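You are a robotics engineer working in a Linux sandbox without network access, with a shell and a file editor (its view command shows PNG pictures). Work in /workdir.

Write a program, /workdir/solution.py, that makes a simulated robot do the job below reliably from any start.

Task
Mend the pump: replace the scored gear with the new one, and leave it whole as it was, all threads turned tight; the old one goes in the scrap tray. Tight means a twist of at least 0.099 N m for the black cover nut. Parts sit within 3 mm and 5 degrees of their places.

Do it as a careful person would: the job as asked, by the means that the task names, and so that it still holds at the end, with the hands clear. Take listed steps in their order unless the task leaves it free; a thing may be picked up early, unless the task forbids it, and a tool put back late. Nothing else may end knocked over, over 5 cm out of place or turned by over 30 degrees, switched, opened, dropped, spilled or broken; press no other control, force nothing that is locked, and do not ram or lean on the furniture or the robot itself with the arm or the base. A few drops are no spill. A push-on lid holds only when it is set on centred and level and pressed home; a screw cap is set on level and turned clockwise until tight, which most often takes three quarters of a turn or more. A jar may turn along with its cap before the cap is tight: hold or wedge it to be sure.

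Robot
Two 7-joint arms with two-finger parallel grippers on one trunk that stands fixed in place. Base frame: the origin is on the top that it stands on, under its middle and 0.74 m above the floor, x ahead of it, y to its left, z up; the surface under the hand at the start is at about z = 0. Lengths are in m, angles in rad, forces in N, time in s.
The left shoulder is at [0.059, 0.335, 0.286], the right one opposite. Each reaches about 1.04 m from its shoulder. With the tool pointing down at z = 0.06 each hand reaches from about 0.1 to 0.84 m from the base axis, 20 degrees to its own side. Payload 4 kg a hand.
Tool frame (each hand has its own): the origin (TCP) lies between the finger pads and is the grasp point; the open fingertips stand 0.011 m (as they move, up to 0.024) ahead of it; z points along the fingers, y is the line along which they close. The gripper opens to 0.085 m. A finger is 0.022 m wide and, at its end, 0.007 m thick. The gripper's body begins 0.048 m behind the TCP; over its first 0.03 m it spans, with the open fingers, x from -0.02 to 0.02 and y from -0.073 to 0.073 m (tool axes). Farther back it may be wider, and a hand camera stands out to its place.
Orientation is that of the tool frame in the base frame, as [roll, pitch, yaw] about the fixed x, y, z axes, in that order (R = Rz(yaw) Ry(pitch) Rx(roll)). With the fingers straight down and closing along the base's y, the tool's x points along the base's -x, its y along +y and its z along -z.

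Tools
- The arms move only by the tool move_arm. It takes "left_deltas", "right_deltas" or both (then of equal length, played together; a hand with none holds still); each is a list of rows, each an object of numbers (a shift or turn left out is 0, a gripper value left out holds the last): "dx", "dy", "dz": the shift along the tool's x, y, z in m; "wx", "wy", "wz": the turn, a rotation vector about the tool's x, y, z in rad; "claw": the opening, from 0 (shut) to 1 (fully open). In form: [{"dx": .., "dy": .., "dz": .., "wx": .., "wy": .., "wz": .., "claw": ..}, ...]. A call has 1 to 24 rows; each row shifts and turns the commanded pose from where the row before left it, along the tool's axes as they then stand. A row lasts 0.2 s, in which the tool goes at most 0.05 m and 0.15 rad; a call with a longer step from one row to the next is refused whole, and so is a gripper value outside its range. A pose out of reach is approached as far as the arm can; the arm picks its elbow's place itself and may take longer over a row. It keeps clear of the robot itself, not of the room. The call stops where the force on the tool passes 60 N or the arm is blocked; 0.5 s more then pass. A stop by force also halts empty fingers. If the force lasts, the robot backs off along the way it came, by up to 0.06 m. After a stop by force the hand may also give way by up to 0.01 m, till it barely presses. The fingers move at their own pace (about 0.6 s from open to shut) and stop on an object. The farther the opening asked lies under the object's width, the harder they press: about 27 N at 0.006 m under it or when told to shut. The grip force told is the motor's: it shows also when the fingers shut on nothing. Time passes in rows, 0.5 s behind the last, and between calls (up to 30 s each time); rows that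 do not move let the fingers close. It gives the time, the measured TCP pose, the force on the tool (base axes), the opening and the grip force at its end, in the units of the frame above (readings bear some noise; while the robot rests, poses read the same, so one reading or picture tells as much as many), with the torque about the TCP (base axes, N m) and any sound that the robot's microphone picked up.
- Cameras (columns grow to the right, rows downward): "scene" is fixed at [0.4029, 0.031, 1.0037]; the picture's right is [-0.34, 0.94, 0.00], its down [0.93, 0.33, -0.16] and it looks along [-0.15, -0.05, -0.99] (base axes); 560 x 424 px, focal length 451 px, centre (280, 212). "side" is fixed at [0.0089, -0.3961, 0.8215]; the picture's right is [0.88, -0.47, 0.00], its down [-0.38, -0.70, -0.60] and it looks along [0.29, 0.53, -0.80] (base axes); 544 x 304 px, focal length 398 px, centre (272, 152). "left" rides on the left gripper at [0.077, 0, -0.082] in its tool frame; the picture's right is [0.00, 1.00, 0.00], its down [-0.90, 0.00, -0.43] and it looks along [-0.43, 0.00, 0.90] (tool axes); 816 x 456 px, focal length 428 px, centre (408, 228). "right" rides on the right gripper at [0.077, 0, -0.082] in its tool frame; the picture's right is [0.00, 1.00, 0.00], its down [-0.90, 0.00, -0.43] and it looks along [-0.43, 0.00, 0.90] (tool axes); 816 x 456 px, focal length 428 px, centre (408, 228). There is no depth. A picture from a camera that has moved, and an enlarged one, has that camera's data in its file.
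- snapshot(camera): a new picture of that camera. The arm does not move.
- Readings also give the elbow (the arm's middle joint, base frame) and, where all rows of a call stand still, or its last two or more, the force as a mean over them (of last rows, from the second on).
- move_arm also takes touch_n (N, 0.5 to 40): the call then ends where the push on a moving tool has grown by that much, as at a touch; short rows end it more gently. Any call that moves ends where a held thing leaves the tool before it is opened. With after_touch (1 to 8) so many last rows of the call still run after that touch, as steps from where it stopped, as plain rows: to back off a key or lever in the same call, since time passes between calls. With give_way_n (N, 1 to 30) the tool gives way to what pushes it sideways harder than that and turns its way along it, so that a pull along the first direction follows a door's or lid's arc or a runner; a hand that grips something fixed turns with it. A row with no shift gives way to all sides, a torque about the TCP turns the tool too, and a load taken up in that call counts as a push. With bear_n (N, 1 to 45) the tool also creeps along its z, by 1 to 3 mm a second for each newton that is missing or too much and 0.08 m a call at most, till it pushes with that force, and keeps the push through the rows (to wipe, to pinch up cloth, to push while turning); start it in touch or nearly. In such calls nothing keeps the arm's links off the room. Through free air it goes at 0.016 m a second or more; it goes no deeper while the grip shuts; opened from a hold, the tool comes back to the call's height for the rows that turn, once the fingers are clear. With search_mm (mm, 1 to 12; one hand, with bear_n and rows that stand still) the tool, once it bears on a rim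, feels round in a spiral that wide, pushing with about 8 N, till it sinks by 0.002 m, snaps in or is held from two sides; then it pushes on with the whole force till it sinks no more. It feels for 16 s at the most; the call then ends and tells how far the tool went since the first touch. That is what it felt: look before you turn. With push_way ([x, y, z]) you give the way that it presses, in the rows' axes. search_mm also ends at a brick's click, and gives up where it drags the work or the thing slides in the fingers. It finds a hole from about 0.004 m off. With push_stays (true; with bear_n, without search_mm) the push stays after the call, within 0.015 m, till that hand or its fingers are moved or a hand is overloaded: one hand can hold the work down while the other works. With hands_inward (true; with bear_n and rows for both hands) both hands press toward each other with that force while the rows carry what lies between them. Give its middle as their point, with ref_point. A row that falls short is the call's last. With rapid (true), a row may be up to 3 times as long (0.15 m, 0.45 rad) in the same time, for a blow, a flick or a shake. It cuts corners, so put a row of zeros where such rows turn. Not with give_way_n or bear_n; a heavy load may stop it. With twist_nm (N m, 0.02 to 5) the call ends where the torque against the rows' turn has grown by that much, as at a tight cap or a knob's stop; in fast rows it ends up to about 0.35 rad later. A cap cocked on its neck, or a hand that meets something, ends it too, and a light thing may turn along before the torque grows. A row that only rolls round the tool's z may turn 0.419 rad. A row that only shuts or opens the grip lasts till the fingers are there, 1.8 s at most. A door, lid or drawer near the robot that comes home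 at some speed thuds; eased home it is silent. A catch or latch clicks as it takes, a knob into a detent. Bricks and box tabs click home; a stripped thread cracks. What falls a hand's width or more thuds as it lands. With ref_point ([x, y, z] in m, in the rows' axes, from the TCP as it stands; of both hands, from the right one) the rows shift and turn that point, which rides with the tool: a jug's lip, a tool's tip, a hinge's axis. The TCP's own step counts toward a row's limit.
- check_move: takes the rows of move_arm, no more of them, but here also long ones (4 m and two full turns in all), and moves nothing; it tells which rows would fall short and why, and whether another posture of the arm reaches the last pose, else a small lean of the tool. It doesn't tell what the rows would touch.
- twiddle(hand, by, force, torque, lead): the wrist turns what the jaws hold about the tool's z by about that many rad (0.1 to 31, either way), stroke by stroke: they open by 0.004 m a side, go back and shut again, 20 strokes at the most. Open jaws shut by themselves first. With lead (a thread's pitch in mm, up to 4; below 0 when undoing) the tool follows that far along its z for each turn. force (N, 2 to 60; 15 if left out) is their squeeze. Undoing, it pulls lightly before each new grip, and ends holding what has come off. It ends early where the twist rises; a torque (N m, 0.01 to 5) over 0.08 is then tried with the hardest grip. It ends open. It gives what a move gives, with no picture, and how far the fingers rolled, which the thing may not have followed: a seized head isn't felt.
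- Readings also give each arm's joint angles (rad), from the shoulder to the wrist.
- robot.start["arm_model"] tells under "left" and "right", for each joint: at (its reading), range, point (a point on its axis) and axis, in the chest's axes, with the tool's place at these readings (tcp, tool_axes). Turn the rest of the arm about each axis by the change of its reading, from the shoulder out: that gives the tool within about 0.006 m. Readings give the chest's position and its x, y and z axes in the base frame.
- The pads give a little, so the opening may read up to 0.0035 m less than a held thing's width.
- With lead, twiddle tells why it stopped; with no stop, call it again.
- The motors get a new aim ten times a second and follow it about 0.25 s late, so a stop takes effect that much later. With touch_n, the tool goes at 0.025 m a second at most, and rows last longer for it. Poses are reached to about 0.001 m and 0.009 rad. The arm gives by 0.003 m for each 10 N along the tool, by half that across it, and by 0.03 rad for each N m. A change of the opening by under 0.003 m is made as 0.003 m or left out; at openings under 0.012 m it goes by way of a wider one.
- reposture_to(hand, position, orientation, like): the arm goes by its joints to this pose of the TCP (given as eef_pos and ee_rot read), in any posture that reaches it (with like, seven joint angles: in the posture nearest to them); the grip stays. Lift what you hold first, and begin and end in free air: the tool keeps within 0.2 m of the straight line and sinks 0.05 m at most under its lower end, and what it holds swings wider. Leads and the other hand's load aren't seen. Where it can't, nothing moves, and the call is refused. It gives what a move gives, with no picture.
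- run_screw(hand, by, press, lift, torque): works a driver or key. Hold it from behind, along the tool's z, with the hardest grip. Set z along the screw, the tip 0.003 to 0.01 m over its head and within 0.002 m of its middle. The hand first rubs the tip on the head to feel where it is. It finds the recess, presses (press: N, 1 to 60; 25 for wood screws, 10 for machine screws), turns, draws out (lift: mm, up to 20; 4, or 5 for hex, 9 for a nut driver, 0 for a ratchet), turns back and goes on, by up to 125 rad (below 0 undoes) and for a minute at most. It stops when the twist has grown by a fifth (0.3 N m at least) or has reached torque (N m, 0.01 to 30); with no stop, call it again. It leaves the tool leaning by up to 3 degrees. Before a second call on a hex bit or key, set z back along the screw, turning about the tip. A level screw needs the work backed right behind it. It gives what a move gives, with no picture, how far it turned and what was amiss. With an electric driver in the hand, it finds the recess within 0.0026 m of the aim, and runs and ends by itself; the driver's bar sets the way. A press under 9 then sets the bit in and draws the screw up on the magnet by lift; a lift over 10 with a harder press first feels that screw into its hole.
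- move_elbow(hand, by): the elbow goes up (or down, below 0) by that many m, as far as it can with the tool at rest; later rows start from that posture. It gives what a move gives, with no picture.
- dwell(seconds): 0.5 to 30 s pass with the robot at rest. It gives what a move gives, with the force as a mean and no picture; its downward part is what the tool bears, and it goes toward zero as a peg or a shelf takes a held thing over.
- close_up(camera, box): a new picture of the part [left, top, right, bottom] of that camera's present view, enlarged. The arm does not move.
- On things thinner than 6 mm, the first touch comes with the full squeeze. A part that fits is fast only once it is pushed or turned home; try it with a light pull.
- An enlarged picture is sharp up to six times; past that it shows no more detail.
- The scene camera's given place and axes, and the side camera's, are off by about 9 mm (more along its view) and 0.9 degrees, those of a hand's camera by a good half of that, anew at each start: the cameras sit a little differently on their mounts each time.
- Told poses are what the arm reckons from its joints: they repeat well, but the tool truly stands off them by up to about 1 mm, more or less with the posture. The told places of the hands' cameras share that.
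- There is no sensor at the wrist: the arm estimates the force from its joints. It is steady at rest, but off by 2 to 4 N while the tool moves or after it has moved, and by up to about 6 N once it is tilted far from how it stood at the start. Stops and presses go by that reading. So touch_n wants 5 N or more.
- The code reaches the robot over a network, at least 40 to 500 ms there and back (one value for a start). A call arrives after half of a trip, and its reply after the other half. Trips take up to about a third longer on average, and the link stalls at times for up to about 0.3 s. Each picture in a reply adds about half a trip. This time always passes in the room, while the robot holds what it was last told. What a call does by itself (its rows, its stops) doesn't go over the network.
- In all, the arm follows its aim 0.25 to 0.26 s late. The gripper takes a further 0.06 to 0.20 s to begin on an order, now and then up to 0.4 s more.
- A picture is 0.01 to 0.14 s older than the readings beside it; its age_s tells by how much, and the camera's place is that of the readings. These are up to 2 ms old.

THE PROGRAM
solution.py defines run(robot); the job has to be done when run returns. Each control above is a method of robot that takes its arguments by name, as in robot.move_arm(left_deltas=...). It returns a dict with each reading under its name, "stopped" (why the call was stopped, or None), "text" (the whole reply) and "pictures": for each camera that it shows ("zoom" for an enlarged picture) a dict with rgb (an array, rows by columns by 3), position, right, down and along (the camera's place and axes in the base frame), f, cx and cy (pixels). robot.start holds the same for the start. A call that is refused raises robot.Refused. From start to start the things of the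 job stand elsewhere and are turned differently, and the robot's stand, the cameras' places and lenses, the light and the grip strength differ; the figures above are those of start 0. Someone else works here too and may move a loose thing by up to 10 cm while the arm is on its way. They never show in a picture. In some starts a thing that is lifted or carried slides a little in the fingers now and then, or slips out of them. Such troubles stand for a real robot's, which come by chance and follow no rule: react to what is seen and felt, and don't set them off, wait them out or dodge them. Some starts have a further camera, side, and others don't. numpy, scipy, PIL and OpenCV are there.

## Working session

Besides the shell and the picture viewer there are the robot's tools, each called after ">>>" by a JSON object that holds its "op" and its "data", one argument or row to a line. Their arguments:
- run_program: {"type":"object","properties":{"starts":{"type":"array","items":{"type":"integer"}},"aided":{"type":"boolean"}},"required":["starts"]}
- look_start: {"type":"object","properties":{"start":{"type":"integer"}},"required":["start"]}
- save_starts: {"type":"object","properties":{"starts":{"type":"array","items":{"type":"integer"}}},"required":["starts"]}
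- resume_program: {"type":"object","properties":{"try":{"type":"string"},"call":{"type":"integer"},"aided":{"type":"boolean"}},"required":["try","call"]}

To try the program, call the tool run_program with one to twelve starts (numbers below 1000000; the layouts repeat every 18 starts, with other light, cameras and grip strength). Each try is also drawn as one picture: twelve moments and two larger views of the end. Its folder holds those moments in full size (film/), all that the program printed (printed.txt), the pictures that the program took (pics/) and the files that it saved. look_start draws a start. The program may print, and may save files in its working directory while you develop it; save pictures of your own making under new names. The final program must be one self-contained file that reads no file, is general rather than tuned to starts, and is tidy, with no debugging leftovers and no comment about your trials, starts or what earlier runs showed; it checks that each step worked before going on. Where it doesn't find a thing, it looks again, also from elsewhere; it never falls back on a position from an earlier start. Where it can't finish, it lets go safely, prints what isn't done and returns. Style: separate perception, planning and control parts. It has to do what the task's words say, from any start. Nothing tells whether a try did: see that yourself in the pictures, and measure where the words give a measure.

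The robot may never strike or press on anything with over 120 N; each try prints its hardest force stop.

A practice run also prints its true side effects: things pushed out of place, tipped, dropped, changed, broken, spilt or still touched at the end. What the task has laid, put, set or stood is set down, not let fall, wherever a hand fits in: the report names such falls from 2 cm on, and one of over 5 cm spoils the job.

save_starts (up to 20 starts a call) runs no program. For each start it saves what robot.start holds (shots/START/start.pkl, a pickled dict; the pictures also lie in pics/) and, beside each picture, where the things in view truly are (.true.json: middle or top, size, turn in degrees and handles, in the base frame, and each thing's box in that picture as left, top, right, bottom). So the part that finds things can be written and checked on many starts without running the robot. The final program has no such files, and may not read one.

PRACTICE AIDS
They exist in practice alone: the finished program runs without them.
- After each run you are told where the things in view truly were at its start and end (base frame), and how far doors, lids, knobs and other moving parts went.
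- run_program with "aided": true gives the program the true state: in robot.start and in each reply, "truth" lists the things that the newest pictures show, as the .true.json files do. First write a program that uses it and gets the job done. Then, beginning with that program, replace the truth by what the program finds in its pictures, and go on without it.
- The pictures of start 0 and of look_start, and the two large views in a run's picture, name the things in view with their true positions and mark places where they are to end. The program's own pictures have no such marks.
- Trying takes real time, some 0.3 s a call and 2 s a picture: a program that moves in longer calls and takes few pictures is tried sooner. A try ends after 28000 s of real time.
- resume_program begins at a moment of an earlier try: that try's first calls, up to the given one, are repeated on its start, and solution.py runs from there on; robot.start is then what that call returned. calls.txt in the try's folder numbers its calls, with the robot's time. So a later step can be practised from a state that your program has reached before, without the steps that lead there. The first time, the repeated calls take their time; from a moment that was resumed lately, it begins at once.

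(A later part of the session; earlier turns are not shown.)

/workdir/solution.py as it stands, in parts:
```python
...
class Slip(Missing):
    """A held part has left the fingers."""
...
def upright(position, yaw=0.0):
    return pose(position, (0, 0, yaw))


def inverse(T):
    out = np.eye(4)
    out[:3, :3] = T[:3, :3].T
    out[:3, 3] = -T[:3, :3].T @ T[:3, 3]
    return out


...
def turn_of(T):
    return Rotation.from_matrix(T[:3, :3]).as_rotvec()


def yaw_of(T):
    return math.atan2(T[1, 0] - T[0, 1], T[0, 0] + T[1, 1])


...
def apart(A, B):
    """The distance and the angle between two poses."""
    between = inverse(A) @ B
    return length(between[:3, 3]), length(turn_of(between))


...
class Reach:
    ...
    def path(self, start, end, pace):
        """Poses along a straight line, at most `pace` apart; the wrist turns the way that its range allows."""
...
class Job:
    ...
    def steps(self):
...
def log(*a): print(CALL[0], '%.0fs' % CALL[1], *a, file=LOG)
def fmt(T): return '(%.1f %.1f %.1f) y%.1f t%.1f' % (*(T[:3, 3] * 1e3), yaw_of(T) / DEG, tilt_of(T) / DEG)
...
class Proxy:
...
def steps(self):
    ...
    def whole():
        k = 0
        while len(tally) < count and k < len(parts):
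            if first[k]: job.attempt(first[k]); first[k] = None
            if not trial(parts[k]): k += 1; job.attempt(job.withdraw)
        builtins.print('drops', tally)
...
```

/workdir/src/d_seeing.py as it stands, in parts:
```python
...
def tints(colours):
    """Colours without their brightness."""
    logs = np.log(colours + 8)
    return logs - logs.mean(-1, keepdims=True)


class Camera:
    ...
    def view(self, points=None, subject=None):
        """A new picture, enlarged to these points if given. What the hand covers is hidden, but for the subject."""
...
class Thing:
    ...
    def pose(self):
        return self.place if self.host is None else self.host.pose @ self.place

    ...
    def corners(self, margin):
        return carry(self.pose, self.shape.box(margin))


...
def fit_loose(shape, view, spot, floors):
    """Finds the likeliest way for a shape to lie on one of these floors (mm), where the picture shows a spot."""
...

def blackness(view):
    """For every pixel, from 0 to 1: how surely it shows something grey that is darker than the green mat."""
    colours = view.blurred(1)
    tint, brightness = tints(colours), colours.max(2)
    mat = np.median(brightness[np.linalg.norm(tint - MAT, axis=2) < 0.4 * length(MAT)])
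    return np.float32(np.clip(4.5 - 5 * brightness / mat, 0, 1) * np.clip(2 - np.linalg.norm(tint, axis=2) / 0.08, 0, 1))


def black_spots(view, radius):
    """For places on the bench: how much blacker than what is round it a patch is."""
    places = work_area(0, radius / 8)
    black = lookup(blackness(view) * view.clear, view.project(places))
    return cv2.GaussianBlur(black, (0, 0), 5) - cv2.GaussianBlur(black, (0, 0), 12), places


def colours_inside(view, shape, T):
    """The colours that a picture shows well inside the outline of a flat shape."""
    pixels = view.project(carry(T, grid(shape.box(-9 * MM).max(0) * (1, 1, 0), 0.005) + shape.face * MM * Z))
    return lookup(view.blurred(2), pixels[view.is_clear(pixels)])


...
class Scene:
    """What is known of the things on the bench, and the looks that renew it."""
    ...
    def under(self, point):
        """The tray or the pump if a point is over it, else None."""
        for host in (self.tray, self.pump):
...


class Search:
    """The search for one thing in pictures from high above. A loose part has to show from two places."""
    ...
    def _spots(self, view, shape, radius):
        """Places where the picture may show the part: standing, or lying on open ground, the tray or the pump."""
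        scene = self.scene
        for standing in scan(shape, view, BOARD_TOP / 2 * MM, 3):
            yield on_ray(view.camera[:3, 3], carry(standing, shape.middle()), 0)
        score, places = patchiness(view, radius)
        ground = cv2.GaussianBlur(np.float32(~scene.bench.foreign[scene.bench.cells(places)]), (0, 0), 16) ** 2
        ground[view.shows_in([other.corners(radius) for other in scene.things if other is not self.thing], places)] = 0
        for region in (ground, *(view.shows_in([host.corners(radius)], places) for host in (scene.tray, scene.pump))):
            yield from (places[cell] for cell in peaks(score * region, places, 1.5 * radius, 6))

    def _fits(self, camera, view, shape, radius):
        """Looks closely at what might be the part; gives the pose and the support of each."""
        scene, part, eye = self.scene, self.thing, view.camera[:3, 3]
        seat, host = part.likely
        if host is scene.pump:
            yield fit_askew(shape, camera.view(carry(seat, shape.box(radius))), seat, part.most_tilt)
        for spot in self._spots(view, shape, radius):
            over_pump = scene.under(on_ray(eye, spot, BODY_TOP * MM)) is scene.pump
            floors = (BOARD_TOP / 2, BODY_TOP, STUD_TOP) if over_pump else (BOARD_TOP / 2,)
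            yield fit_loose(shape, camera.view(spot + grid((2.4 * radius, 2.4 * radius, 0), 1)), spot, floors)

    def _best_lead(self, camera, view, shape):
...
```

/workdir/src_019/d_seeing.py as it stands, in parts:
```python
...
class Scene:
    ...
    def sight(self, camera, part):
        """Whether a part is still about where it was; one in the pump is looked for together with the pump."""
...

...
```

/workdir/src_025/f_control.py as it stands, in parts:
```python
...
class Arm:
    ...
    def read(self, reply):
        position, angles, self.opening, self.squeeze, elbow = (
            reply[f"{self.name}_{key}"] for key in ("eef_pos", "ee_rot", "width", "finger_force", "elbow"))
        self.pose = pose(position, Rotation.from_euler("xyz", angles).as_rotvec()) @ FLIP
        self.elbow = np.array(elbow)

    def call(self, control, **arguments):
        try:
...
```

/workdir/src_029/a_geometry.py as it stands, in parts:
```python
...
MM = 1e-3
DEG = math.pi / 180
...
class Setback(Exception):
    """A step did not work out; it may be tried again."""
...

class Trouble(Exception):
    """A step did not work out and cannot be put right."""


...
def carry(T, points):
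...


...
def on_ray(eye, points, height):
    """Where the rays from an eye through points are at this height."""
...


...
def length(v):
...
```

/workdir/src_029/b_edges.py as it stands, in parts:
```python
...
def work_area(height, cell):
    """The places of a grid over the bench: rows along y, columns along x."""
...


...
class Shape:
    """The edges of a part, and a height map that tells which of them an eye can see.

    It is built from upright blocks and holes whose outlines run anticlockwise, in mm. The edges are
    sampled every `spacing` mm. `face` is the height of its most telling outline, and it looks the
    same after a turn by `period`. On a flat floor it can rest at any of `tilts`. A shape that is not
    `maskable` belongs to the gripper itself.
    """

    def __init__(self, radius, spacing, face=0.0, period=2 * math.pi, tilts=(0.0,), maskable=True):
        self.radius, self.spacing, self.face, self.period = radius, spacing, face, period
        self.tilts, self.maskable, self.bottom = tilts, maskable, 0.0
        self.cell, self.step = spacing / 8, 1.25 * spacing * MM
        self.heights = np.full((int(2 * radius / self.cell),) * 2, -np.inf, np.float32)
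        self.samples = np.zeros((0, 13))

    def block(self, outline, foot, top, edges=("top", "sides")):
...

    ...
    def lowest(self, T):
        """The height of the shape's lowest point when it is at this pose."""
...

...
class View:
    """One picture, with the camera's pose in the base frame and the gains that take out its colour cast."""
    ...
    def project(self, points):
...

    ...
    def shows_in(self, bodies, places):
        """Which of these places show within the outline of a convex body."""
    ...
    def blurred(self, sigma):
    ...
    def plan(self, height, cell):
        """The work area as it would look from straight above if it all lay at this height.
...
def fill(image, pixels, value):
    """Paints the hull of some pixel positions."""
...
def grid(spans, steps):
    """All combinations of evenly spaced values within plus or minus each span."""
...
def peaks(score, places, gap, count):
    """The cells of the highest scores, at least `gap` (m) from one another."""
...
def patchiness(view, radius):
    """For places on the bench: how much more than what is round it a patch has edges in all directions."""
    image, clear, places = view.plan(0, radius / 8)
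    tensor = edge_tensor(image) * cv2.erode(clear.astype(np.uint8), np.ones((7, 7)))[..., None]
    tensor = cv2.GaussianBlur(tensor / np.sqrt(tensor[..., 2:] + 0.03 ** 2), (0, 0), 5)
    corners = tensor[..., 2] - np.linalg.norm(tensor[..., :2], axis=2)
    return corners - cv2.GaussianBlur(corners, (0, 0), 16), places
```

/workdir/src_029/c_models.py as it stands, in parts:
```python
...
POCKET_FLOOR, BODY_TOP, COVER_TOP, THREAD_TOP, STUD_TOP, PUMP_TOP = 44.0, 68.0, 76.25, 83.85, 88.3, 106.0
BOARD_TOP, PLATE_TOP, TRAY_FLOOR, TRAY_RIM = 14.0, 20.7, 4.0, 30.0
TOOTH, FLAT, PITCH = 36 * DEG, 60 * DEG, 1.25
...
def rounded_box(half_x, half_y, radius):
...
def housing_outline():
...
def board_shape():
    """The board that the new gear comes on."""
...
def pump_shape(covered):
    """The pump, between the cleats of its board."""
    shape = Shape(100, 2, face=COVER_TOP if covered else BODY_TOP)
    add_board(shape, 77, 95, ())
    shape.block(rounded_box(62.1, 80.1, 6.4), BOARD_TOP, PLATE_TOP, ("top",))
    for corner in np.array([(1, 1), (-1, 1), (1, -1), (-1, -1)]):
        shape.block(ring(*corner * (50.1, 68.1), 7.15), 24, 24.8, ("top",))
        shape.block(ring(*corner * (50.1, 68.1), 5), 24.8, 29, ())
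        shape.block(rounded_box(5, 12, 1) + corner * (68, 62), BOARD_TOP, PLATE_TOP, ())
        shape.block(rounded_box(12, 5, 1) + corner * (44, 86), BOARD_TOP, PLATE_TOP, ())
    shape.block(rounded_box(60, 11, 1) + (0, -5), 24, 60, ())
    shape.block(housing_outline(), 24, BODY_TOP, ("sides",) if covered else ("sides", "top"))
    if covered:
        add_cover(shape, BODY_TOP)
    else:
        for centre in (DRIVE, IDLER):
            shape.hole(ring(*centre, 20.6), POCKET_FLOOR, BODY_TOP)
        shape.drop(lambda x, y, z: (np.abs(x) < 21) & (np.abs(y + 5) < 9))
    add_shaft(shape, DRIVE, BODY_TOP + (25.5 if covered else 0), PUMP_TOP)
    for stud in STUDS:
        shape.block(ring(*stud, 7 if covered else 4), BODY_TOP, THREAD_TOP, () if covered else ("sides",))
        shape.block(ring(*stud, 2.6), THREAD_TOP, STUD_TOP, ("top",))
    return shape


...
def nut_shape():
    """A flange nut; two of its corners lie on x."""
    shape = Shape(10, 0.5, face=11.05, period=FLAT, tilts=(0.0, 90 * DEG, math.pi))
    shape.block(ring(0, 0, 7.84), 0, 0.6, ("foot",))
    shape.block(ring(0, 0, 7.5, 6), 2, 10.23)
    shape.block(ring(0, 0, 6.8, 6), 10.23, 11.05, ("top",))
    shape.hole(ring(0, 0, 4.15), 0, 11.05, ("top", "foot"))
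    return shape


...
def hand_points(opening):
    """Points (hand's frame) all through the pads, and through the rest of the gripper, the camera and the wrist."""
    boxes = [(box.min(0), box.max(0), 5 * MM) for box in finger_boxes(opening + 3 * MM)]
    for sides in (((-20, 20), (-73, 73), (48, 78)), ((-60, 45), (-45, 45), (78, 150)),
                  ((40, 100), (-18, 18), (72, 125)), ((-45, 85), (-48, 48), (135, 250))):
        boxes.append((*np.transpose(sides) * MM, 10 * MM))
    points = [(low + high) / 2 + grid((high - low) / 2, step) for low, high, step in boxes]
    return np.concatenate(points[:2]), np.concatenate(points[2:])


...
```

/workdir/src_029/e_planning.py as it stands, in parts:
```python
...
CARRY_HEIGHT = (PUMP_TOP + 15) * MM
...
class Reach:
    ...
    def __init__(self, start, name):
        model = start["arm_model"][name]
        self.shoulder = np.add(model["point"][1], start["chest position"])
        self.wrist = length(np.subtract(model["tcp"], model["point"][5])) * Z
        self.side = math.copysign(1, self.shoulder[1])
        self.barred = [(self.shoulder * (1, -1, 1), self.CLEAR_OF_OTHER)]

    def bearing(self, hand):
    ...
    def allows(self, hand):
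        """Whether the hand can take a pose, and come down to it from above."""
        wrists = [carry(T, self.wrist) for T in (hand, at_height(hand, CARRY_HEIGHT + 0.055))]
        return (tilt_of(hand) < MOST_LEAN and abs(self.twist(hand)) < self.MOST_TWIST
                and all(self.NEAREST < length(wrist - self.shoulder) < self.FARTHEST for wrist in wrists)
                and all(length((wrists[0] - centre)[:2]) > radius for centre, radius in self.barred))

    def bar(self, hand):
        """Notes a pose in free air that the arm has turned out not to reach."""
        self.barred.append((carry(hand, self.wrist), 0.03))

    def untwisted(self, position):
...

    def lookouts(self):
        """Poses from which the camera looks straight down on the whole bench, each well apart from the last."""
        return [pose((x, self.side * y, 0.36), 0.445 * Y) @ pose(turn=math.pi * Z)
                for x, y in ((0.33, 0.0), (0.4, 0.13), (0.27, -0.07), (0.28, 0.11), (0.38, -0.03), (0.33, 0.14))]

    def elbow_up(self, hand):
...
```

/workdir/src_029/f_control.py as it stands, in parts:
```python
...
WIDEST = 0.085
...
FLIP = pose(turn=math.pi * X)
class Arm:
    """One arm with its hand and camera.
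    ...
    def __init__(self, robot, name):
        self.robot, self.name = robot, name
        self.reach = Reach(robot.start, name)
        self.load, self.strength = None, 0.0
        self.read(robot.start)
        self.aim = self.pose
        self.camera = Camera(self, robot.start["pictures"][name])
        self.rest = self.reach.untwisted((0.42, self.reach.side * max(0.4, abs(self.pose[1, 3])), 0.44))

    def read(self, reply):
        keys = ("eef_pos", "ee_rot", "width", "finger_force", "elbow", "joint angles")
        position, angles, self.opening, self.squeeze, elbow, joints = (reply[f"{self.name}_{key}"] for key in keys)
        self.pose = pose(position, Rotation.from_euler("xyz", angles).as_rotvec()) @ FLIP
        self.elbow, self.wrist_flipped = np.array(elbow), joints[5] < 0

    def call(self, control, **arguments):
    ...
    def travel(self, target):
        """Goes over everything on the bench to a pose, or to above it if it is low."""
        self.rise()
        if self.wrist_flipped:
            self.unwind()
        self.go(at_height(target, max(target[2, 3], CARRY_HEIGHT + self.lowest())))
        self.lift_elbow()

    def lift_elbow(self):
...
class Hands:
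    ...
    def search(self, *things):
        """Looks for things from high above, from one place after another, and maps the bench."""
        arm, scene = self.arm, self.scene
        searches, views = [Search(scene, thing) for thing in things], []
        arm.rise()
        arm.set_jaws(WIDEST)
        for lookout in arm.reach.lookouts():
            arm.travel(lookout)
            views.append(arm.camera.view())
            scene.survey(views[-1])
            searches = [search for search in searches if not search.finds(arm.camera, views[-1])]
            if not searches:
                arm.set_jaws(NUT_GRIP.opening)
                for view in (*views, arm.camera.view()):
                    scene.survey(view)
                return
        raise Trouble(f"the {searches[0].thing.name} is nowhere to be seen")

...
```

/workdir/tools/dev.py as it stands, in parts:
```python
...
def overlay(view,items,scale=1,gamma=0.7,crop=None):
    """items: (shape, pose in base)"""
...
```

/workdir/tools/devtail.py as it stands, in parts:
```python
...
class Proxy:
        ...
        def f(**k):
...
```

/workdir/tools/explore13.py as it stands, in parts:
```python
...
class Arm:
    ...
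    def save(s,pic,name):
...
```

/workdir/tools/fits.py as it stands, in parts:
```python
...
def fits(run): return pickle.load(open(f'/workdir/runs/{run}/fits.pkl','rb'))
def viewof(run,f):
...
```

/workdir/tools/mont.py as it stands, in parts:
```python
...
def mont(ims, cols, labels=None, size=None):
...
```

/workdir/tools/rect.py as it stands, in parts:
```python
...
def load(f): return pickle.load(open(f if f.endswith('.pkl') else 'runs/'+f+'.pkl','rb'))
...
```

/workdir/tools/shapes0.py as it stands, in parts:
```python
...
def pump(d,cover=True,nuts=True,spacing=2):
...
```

```bash
cd /workdir && grep -h -B3 "SETBACK the [a-z]* hand did not" runs/029_start61/log.txt runs/029_start64/log.txt | grep -v -E 'PRINT|fit#' | cut -c1-150; cd tools; python - <<'E'
from fits import *
# cleat height: overlay of the pump's blocks from a slanted close view
run='029_start61';F=[f for f in fits(run) if f['key']=='pump_shape(True)' and f['s']>.8]
F.sort(key=lambda f:-length((f['camera'][:2,3]-f['T'][:2,3]))/f['camera'][2,3]);f=F[len(F)//12];v=viewof(run,f)
ims=[]
for top in (20.7,24):
    s=Shape(100,1)
    for c in np.array([(1,1),(-1,1),(1,-1),(-1,-1)]):
        s.block(rounded_box(5,12,1)+c*(68,62),14,top,("top",));s.block(rounded_box(12,5,1)+c*(44,86),14,top,("top",))
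    ims.append(overlay(v,[(s,f['T'])],scale=1))
mont(ims,2,['20.7','24']).save('/workdir/view/o.png')
E
```

```text
845 1626s   r move 1  (161.0 -53.9 144.4) y-45.2 t37.7 err [-0.2 -0.7 -1.6] [ 3  5 -2] w 85.1 ff 0 F [ 1  0 -2] q [ 0.1 -2.7]  
846 1632s   r move 24  (296.7 -10.5 316.1) y135.0 t28.2 err [ 0.5  0.2 -0.9] [0 7 1] w 85.1 ff 0 F [-2 -1 -1] q [1.3 0.8]  
847 1634s   r move 7  (319.2 -3.7 344.9) y163.7 t26.3 err [-10.8  -3.7 -15.1] [   3   14 -285] w 85.1 ff 0 F [ 0 -1 -2] q [1.6 1.5]  
847 1634s SETBACK the right hand did not get where it was sent
--
852 1648s   r move 1  (165.1 -49.7 146.2) y-60.1 t37.8 err [0.5 0.9 0.2] [ 3  2 -2] w 84.9 ff 0 F [ 3 -2 -1] q [-0.1 -2.8]  
853 1654s   r move 24  (289.4 -12.4 306.7) y119.9 t28.7 err [0.7 0.1 0.2] [0 5 0] w 84.9 ff 0 F [-2  1 -2] q [1.4 0.9]  
854 1656s   r move 9  (320.2 -3.2 346.2) y163.4 t26.4 err [ -9.8  -3.2 -13.8] [  10   15 -291] w 84.9 ff 0 F [-1  0 -3] q [1.6 1.5]  
854 1656s SETBACK the right hand did not get where it was sent
--
470 882s   l move 1  (298.8 -209.3 126.1) y-37.2 t28.6 err [ -0.6   1.5 -19.9] [-5 -4  0] w 85.1 ff 0 F [-1 -2  1] q [-0.3 -0.5]  
471 888s   l move 24  (327.4 -5.9 341.9) y-174.1 t23.3 err [-1.4  2.5 -9.1] [-6 -1  4] w 85.1 ff 0 F [-2 -2  1] q [-0.9  2. ]  
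472 889s   l move 2  (329.0 2.0 351.0) y-179.9 t25.4 err [-1.  2. -9.] [-8 -2  3] w 85.1 ff 0 F [-3 -4  1] q [-0.9  2. ]  
472 889s SETBACK the left hand did not get where it was sent
```

View /workdir/view/o.png

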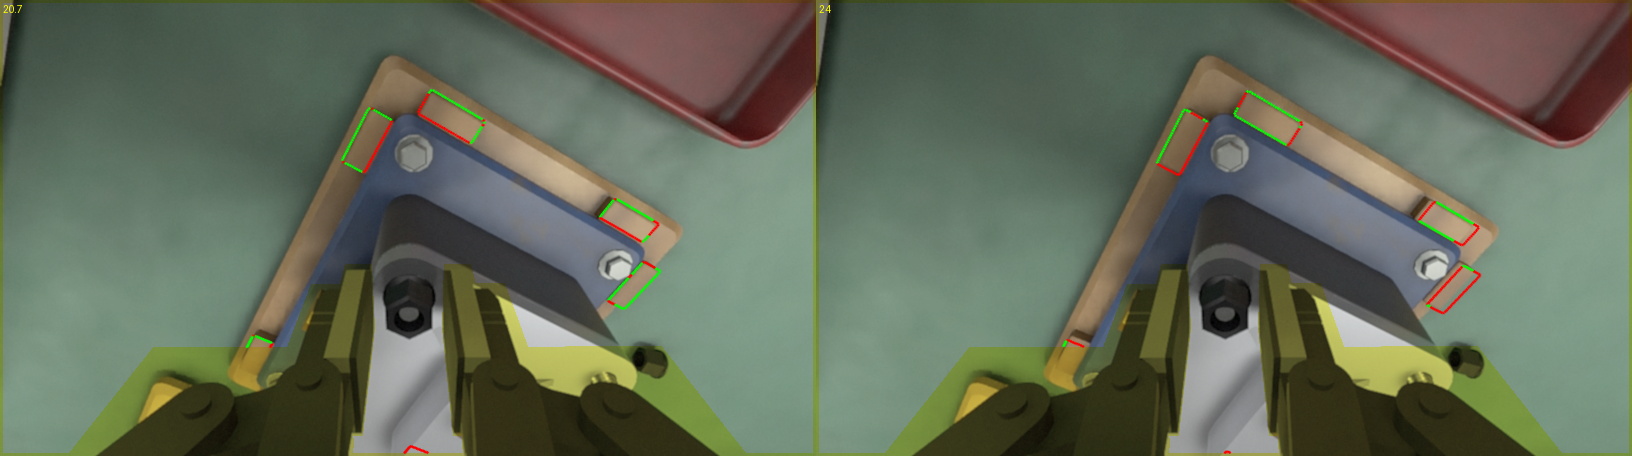

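```bash
cd /workdir && python - <<'E'
import re
def sub(f,*pairs):
    s=open(f).read()
    for a,b in pairs:
        assert s.count(a)==1,(f,a,s.count(a))
        s=s.replace(a,b)
    open(f,'w').write(s)
sub('src/a_geometry.py',('''class Trouble(Exception):''','''class Astray(Setback):
    """A hand did not get where it was sent."""


class Trouble(Exception):'''))
sub('src/b_edges.py',('''On a flat floor it can rest at any of `tilts`. A shape that is not
    `maskable` belongs to the gripper itself.''','''On a flat floor it can rest at any of `tilts`. It may be known to be
    `black`. A shape that is not `maskable` belongs to the gripper itself.'''),
('tilts=(0.0,), maskable=True):','tilts=(0.0,), black=False, maskable=True):'),
('self.tilts, self.maskable, self.bottom = tilts, maskable, 0.0','self.tilts, self.black, self.maskable, self.bottom = tilts, black, maskable, 0.0'))
sub('src/c_models.py',('14.0, 20.7, 4.0, 30.0','14.0, 24.0, 4.0, 30.0'),
('''    shape.block(rounded_box(62.1, 80.1, 6.4), BOARD_TOP, PLATE_TOP, ("top",))
''','''    shape.block(rounded_box(62.1, 80.1, 6.4), BOARD_TOP, PLATE_TOP - 3.3, ("top",))
    shape.block(rounded_box(59, 77, 4), BOARD_TOP, PLATE_TOP, ())
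'''),
('7.15), 24, 24.8, ("top",))','7.15), PLATE_TOP, 24.8, ("top",))'),
('(68, 62), BOARD_TOP, PLATE_TOP, ())','(68, 62), BOARD_TOP, 22, ())'),
('(44, 86), BOARD_TOP, PLATE_TOP, ())','(44, 86), BOARD_TOP, 22, ())'),
('(0, -5), 24, 60, ())','(0, -5), PLATE_TOP, 60, ())'),
('housing_outline(), 24, BODY_TOP','housing_outline(), PLATE_TOP, BODY_TOP'),
('tilts=(0.0, 90 * DEG, math.pi))','tilts=(0.0, 90 * DEG, math.pi), black=True)'),
('''    """Points (hand's frame) all through the pads, and through the rest of the gripper, the camera and the wrist."""''',
'''    """Points (hand's frame) all through the pads; through the rest of the hand; and along the camera's sight."""'''),
('''    return np.concatenate(points[:2]), np.concatenate(points[2:])''','''    return np.concatenate(points[:2]), np.concatenate(points[2:]), np.linspace((0, 0, -0.01), (0.077, 0, 0.113), 40)'''))
s=open('src/d_seeing.py').read()
a=s.index('def blackness');b=s.index('def black_spots')
s=s[:a]+'''def blackness(view):
    """For every pixel, from 0 to 1: how surely it shows something grey that is darker than most of the picture."""
    colours = view.blurred(1)
    brightness, colourfulness = colours.max(2), np.linalg.norm(tints(colours), axis=2)
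    return np.clip(4.5 - 5 * brightness / (np.median(brightness) + 1), 0, 1) * np.clip(2 - colourfulness / 0.08, 0, 1)


'''+s[b:]
open('src/d_seeing.py','w').write(s)
sub('src/d_seeing.py',('''def colours_inside(view, shape, T):''','''def black_share(view, shape, T):
    """How much of a shape's outline in a picture is filled with black."""
    inside = fill(np.zeros_like(view.clear), view.project(carry(T, shape.samples[:, :3] * MM)), 1)
    return (blackness(view) * inside).sum() / max(inside.sum(), 1)


def colours_inside(view, shape, T):'''),
('''        score, places = patchiness(view, radius)
        ground = cv2''','''        places = work_area(0, radius / 8)
        ground = cv2'''),
('''        for region in (ground, *(view.shows_in([host.corners(radius)], places) for host in (scene.tray, scene.pump))):
            yield from (places[cell] for cell in peaks(score * region, places, 1.5 * radius, 6))
''','''        regions = (ground, *(view.shows_in([host.corners(radius)], places) for host in (scene.pump, scene.tray)))
        scores = [black_spots(view, places)] * shape.black + [patchiness(view, radius)]
        for score, region in itertools.product(scores, regions):
            yield from (places[cell] for cell in peaks(score * region, places, 1.5 * radius, 5))
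'''),
('''def black_spots(view, radius):
    """For places on the bench: how much blacker than what is round it a patch is."""
    places = work_area(0, radius / 8)
''','''def black_spots(view, places):
    """For a grid of places on the bench: how much blacker than what is round it a patch is."""
'''),
('cv2.GaussianBlur(black, (0, 0), 12), places','cv2.GaussianBlur(black, (0, 0), 12)'),
('''        for spot in self._spots(view, shape, radius):
            over_pump = scene.under(on_ray(eye, spot, BODY_TOP * MM)) is scene.pump
            floors = (BOARD_TOP / 2, BODY_TOP, STUD_TOP) if over_pump else (BOARD_TOP / 2,)
            yield fit_loose(shape, camera.view(spot + grid((2.4 * radius, 2.4 * radius, 0), 1)), spot, floors)
''','''        seen = []
        for spot in self._spots(view, shape, radius):
            if any(length(spot - other) < 0.4 * radius for other in seen):
                continue
            seen.append(spot)
            over_pump = scene.under(on_ray(eye, spot, BODY_TOP * MM)) is scene.pump
            floors = (PLATE_TOP - 6, BODY_TOP, STUD_TOP) if over_pump else (BOARD_TOP / 2,)
            close = camera.view(spot + grid((2.4 * radius, 2.4 * radius, 0), 1))
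            found, support = fit_loose(shape, close, spot, floors)
            yield found, support * (min(1, black_share(close, shape, found) / 0.4) if shape.black else 1)
'''))
sub('src/b_edges.py',('''    image, clear, places = view.plan(0, radius / 8)
    tensor = edge''','''    image, clear, _ = view.plan(0, radius / 8)
    tensor = edge'''),('cv2.GaussianBlur(corners, (0, 0), 16), places','cv2.GaussianBlur(corners, (0, 0), 16)'))
sub('src/e_planning.py',('''        self.barred = [(self.shoulder * (1, -1, 1), self.CLEAR_OF_OTHER)]
''','''        self.missed = []
'''),
('''                and all(length((wrists[0] - centre)[:2]) > radius for centre, radius in self.barred))

    def bar(self, hand):
        """Notes a pose in free air that the arm has turned out not to reach."""
        self.barred.append((carry(hand, self.wrist), 0.03))
''','''                and length(wrists[0][:2] - self.shoulder[:2] * (1, -1)) > self.CLEAR_OF_OTHER
                and sum(length((wrists[0] - wrist)[:2]) < 0.03 for wrist in self.missed) < 2)

    def note_miss(self, hand):
        """Notes a pose in free air that the arm did not reach. After a second miss it counts as out of reach."""
        self.missed.append(carry(hand, self.wrist))
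'''),
('''    def lookouts(self):
        """Poses from which the camera looks straight down on the whole bench, each well apart from the last."""
        return [pose((x, self.side * y, 0.36), 0.445 * Y) @ pose(turn=math.pi * Z)
                for x, y in ((0.33, 0.0), (0.4, 0.13), (0.27, -0.07), (0.28, 0.11), (0.38, -0.03), (0.33, 0.14))]
''','''    def lookouts(self, pump):
        """Poses from which the camera looks straight down: on the whole bench, then on each side of the pump."""
        x, y = np.clip(pump[:2, 3] * (1, self.side), (0.22, -0.1), (0.32, 0.07)) + (0.034, 0)
        round_pump = [(x + 0.08 * a, y + 0.09 * b) for a, b in ((1, -1), (1, 1), (-1, 1), (-1, -1), (1, -1))]
        return [pose((x, self.side * min(y, 0.14), 0.36), 0.445 * Y) @ pose(turn=math.pi * Z)
                for x, y in ((0.33, 0.0), (0.4, 0.13), (0.27, -0.07), *round_pump, (0.3, 0.12))]
'''))
sub('src/f_control.py',('''        self.load, self.strength = None, 0.0
''','''        self.load, self.strength, self.tangled = None, 0.0, False
'''),
('''        self.elbow, self.wrist_flipped = np.array(elbow), joints[5] < 0
''','''        self.elbow = np.array(elbow)
        self.tangled = self.tangled or joints[5] < 0 or abs(joints[2]) > 1.6
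'''),
('''            self.aim = self.pose
            if target[2, 3] > CARRY_HEIGHT + self.lowest() - 1 * MM:
                self.reach.bar(target)
            raise Setback(f"the {self.name} hand did not get where it was sent")''','''            self.aim, self.tangled = self.pose, True
            if target[2, 3] > CARRY_HEIGHT + self.lowest() - 1 * MM:
                self.reach.note_miss(target)
            raise Astray(f"the {self.name} hand did not get where it was sent")'''),
('        if self.wrist_flipped:\n','        if self.tangled:\n'),
('''        self.aim = self.pose
        self.lift_elbow()

    def shut''','''        self.aim, self.tangled = self.pose, False
        self.lift_elbow()

    def shut'''),
('''        for lookout in arm.reach.lookouts():
            arm.travel(lookout)
''','''        for lookout in arm.reach.lookouts(scene.pump.pose):
            with contextlib.suppress(Astray):
                arm.travel(lookout)
'''))
E
sed -n '/def unwind/,/lift_elbow/p' src/f_control.py; awk 'length>120{print FILENAME": "FNR}' src/*.py
```

```text
    def unwind(self):
        """Goes to the rest pose and takes the posture that all later moves assume."""
        raised = upright((0.4, self.pose[1, 3], 0.42), yaw_of(self.pose))
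        self.run([blend(self.aim, raised, share) for share in np.linspace(0, 1, 13)[1:]])
        angles = Rotation.from_matrix((self.rest @ FLIP)[:3, :3]).as_euler("xyz")
        self.call("reposture_to", hand=self.name, position=self.rest[:3, 3].tolist(), orientation=angles.tolist(),
                  like=self.reach.elbow_up(self.rest))
        self.aim, self.tangled = self.pose, False
        self.lift_elbow()
```

```bash
cd /workdir && python - <<'E'
s=open('src/f_control.py').read()
a='''        raised = upright((0.4, self.pose[1, 3], 0.42), yaw_of(self.pose))
'''
b='''        raised = upright((0.4, self.reach.side * max(self.reach.side * self.pose[1, 3], 0), 0.42), yaw_of(self.pose))
'''
assert a in s;open('src/f_control.py','w').write(s.replace(a,b))
E
cat > tools/x_slip.py <<'E'

import builtins
def print(*a, file=None): builtins.print(*a, file=file) if file else log('PRINT', *a)
RNG = []; DROPS = []
HAZARD = {'nut': 0.005, 'cover': 0.014, 'gear': 0.018}
_play = Arm.play
def play(self, steps, **options):
    part = self.load
    if not RNG: RNG.append(np.random.default_rng(int(abs(JOB[0].hands.arms[0].camera.whole.rgb.sum())) % 100000))
    if part and steps and all(np.ndim(s) for s in steps) and part.shape.lowest(part.pose) > 0.005 and DROPS.count(part.name) < 2:
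        fast = np.array([apart(a, b)[0] > 0.004 for a, b in zip([self.aim, *steps], steps)])[:21]
        hit = np.flatnonzero(RNG[0].random(len(fast)) < HAZARD[part.name.split()[-1]] * np.where(fast, 2, 0.3))
        if len(hit):
            rows = []
            for step in steps[:hit[0] + 3]:
                move = FLIP @ inverse(self.aim) @ step @ FLIP; self.aim = step
                rows.append(dict(zip(("dx", "dy", "dz", "wx", "wy", "wz"), map(float, (*move[:3, 3], *turn_of(move))))))
            rows[hit[0]]['claw'] = float(self.opening + 0.007) / WIDEST; DROPS.append(part.name)
            self.call('move_arm', **{self.name + '_deltas': rows}, **options); self.aim = self.pose; self.load = None
            log('DROP', part.name, fmt(self.pose @ part.place)); raise Slip(part)
    return _play(self, steps, **options)
Arm.play = play
_run1 = run
def run(robot):
    _run1(robot); builtins.print([d[:3] for d in DROPS], [l[-200:] for l in open('log.txt') if 'PRINT Stopped' in l or 'mended' in l][-1].split('Not done')[0][-90:])
E
python tools/build.py dev extra=tools/x_slip.py && cd tools && python t34.py 2>&1 | tail -12; cd /tmp/t && python - <<'E'
import pickle,sys,glob
sys.path.insert(0,'/workdir')
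import solution as S
st=pickle.load(open(sorted(glob.glob('/workdir/shots/*/start.pkl'))[0],'rb'))
class R:
    class Refused(Exception): pass
    start=st
    def move_arm(self,**k): raise RuntimeError('reached the robot')
S.run(R())
E
python -m pyflakes /workdir/solution.py 2>/dev/null | head
```

```text
2168 lines
plate pinch l (344.1 93.6 50.1) yaw -135.0 tilt 0.0 1.1s
plate L pinch l (344.1 93.7 52.2) yaw -135.0 tilt 0.0 1.2s
plate2 pinch r (293.4 135.4 48.3) yaw 90.0 tilt 20.0 0.5s
plate2 L pinch l (293.3 126.8 48.3) yaw 90.0 tilt 0.0 0.5s
port None 1.3s
port L None 1.5s
leaflet pinch l (484.0 53.3 27.6) yaw 180.0 tilt 20.0 0.6s
leaflet L pinch l (484.0 53.2 28.5) yaw 180.0 tilt 20.0 0.6s
leaf corner proper l (503.0 -131.7 27.1) yaw -110.3 tilt 0.0 0.2s
leaf corner L proper l (503.0 -131.7 26.5) yaw 42.7 tilt 0.0 0.3s
board edge pinch l (419.1 243.1 26.7) yaw 0.0 tilt 0.0 0.5s
board edge L pinch l (419.1 243.2 27.6) yaw 0.0 tilt 0.0 0.5s
[] ng the first nut, tightening the second nut, tightening the third nut, checking the work.
```

```bash
cd /workdir/tools && python t33.py 2>&1 | tail -8 | cut -c1-200; cat > t37.py <<'E'
from fits import *
run='029_start66';F=fits(run);st=pickle.load(open(f'/workdir/runs/{run}/stateS1028.pkl','rb'));G={k:a['gains'] for k,a in st['arms'].items()}
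sc=Scene();names={t.name:t for t in sc.things}
for n,(h,p,k,fa) in st['things'].items():
    if n in names: names[n].host=names.get(h);names[n].place=p
sc.bench.foreign=np.unpackbits(st['bench'][2])[:sc.bench.bare.size].reshape(sc.bench.bare.shape)>0
whole={f['n']:f for f in F if f['key']=='board_shape()' and 700<f['n']<800}
class Cam:
    def view(self,points=None):
        px=v.project(points);c=(px.min(0)+px.max(0))/2;k=5
        M=np.array([[k,0,408-k*c[0]],[0,k,228-k*c[1]]]);rgb=cv2.warpAffine(v.rgb,M,(816,456),flags=cv2.INTER_CUBIC).clip(0,255)
        cc=M@np.append(v.centre,1)+.5;return View(dict(rgb=rgb,f=v.f*k,cx=cc[0],cy=cc[1]),v.camera)
nut=sc.nuts[1];nut.host=None;nut.place=pose((.1,.4,0));s=Search(sc,nut)
for n,f in sorted(whole.items()):
    v=viewof(run,f);v.rgb*=np.float32(G[f['arm']]);t=time.time()
    r=[(round(sup,2),tuple(np.round(T[:3,3]*1e3).astype(int).tolist())) for T,sup in s._fits(Cam(),v,nut.shape,8e-3)]
    print(n,len(r),sorted(r)[::-1][:4],'%.0fs'%(time.time()-t))
E
python t37.py
```

```text
104 ['(1.5 193.2) y0.1 sup 1.00 wood 0.96 n1157 0.4s', '(1.5 193.1) y0.1 sup 0.91 wood 0.96 n1189 0.3s'] ====(10, [('r', 60, 0), ('r', 180, 0)])
105 ['(2.3 193.5) y-0.2 sup 0.87 wood 0.99 n1189 0.4s', '(1.9 194.0) y-0.2 sup 0.94 wood 1.00 n1160 0.4s'] ====(10, [('r', 0, 0), ('r', 60, 0)])
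106 ['(1.9 193.0) y-0.0 sup 0.93 wood 0.98 n1189 0.4s', '(1.6 193.1) y-0.0 sup 1.00 wood 0.98 n1189 0.4s'] =====
107 ['(1.6 192.7) y-0.2 sup 1.00 wood 0.97 n1168 0.4s', '(1.5 192.3) y-0.1 sup 0.84 wood 0.96 n1189 0.3s'] ====(10, [('r', 121, 0), ('r', -179, 0)])
108 ['(2.0 193.7) y-0.2 sup 0.98 wood 0.96 n1168 0.4s', '(2.1 193.5) y-0.2 sup 0.92 wood 0.95 n1189 0.3s'] =====
109 ['(1.7 192.6) y0.0 sup 0.96 wood 0.99 n1170 0.4s', '(1.8 193.1) y-0.0 sup 0.91 wood 0.99 n1189 0.3s'] (6, [('l', -28, 15), ('r', 62, 15)])====
110 ['(0.8 193.7) y0.1 sup 1.00 wood 0.97 n1147 0.4s', '(1.1 192.8) y0.1 sup 0.82 wood 0.96 n1189 0.3s'] =====
111 ['(1.5 192.4) y0.0 sup 0.98 wood 0.97 n1183 0.4s', '(1.5 192.4) y0.1 sup 0.99 wood 0.96 n1189 0.3s'] =====
706 28 [(0.5, (332, 10, 71)), (0.39, (335, 65, 19)), (0.38, (246, 57, 76)), (0.37, (341, 154, 19))] 46s
728 31 [(0.45, (331, 14, 64)), (0.38, (337, 145, 30)), (0.37, (258, -8, 71)), (0.27, (334, -2, 95))] 51s
734 28 [(0.5, (334, 8, 70)), (0.41, (342, 157, 1)), (0.41, (254, 68, 24)), (0.34, (249, 33, 23))] 52s
757 31 [(0.46, (334, 12, 68)), (0.46, (334, 12, 68)), (0.38, (255, 46, 77)), (0.35, (334, 151, 20))] 60s
779 32 [(0.55, (344, 53, 82)), (0.54, (308, 103, 31)), (0.53, (331, 9, 65)), (0.51, (308, 103, 32))] 59s
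```

```bash
cd /workdir && cp -r src src_030
```

```text
(no output)
```

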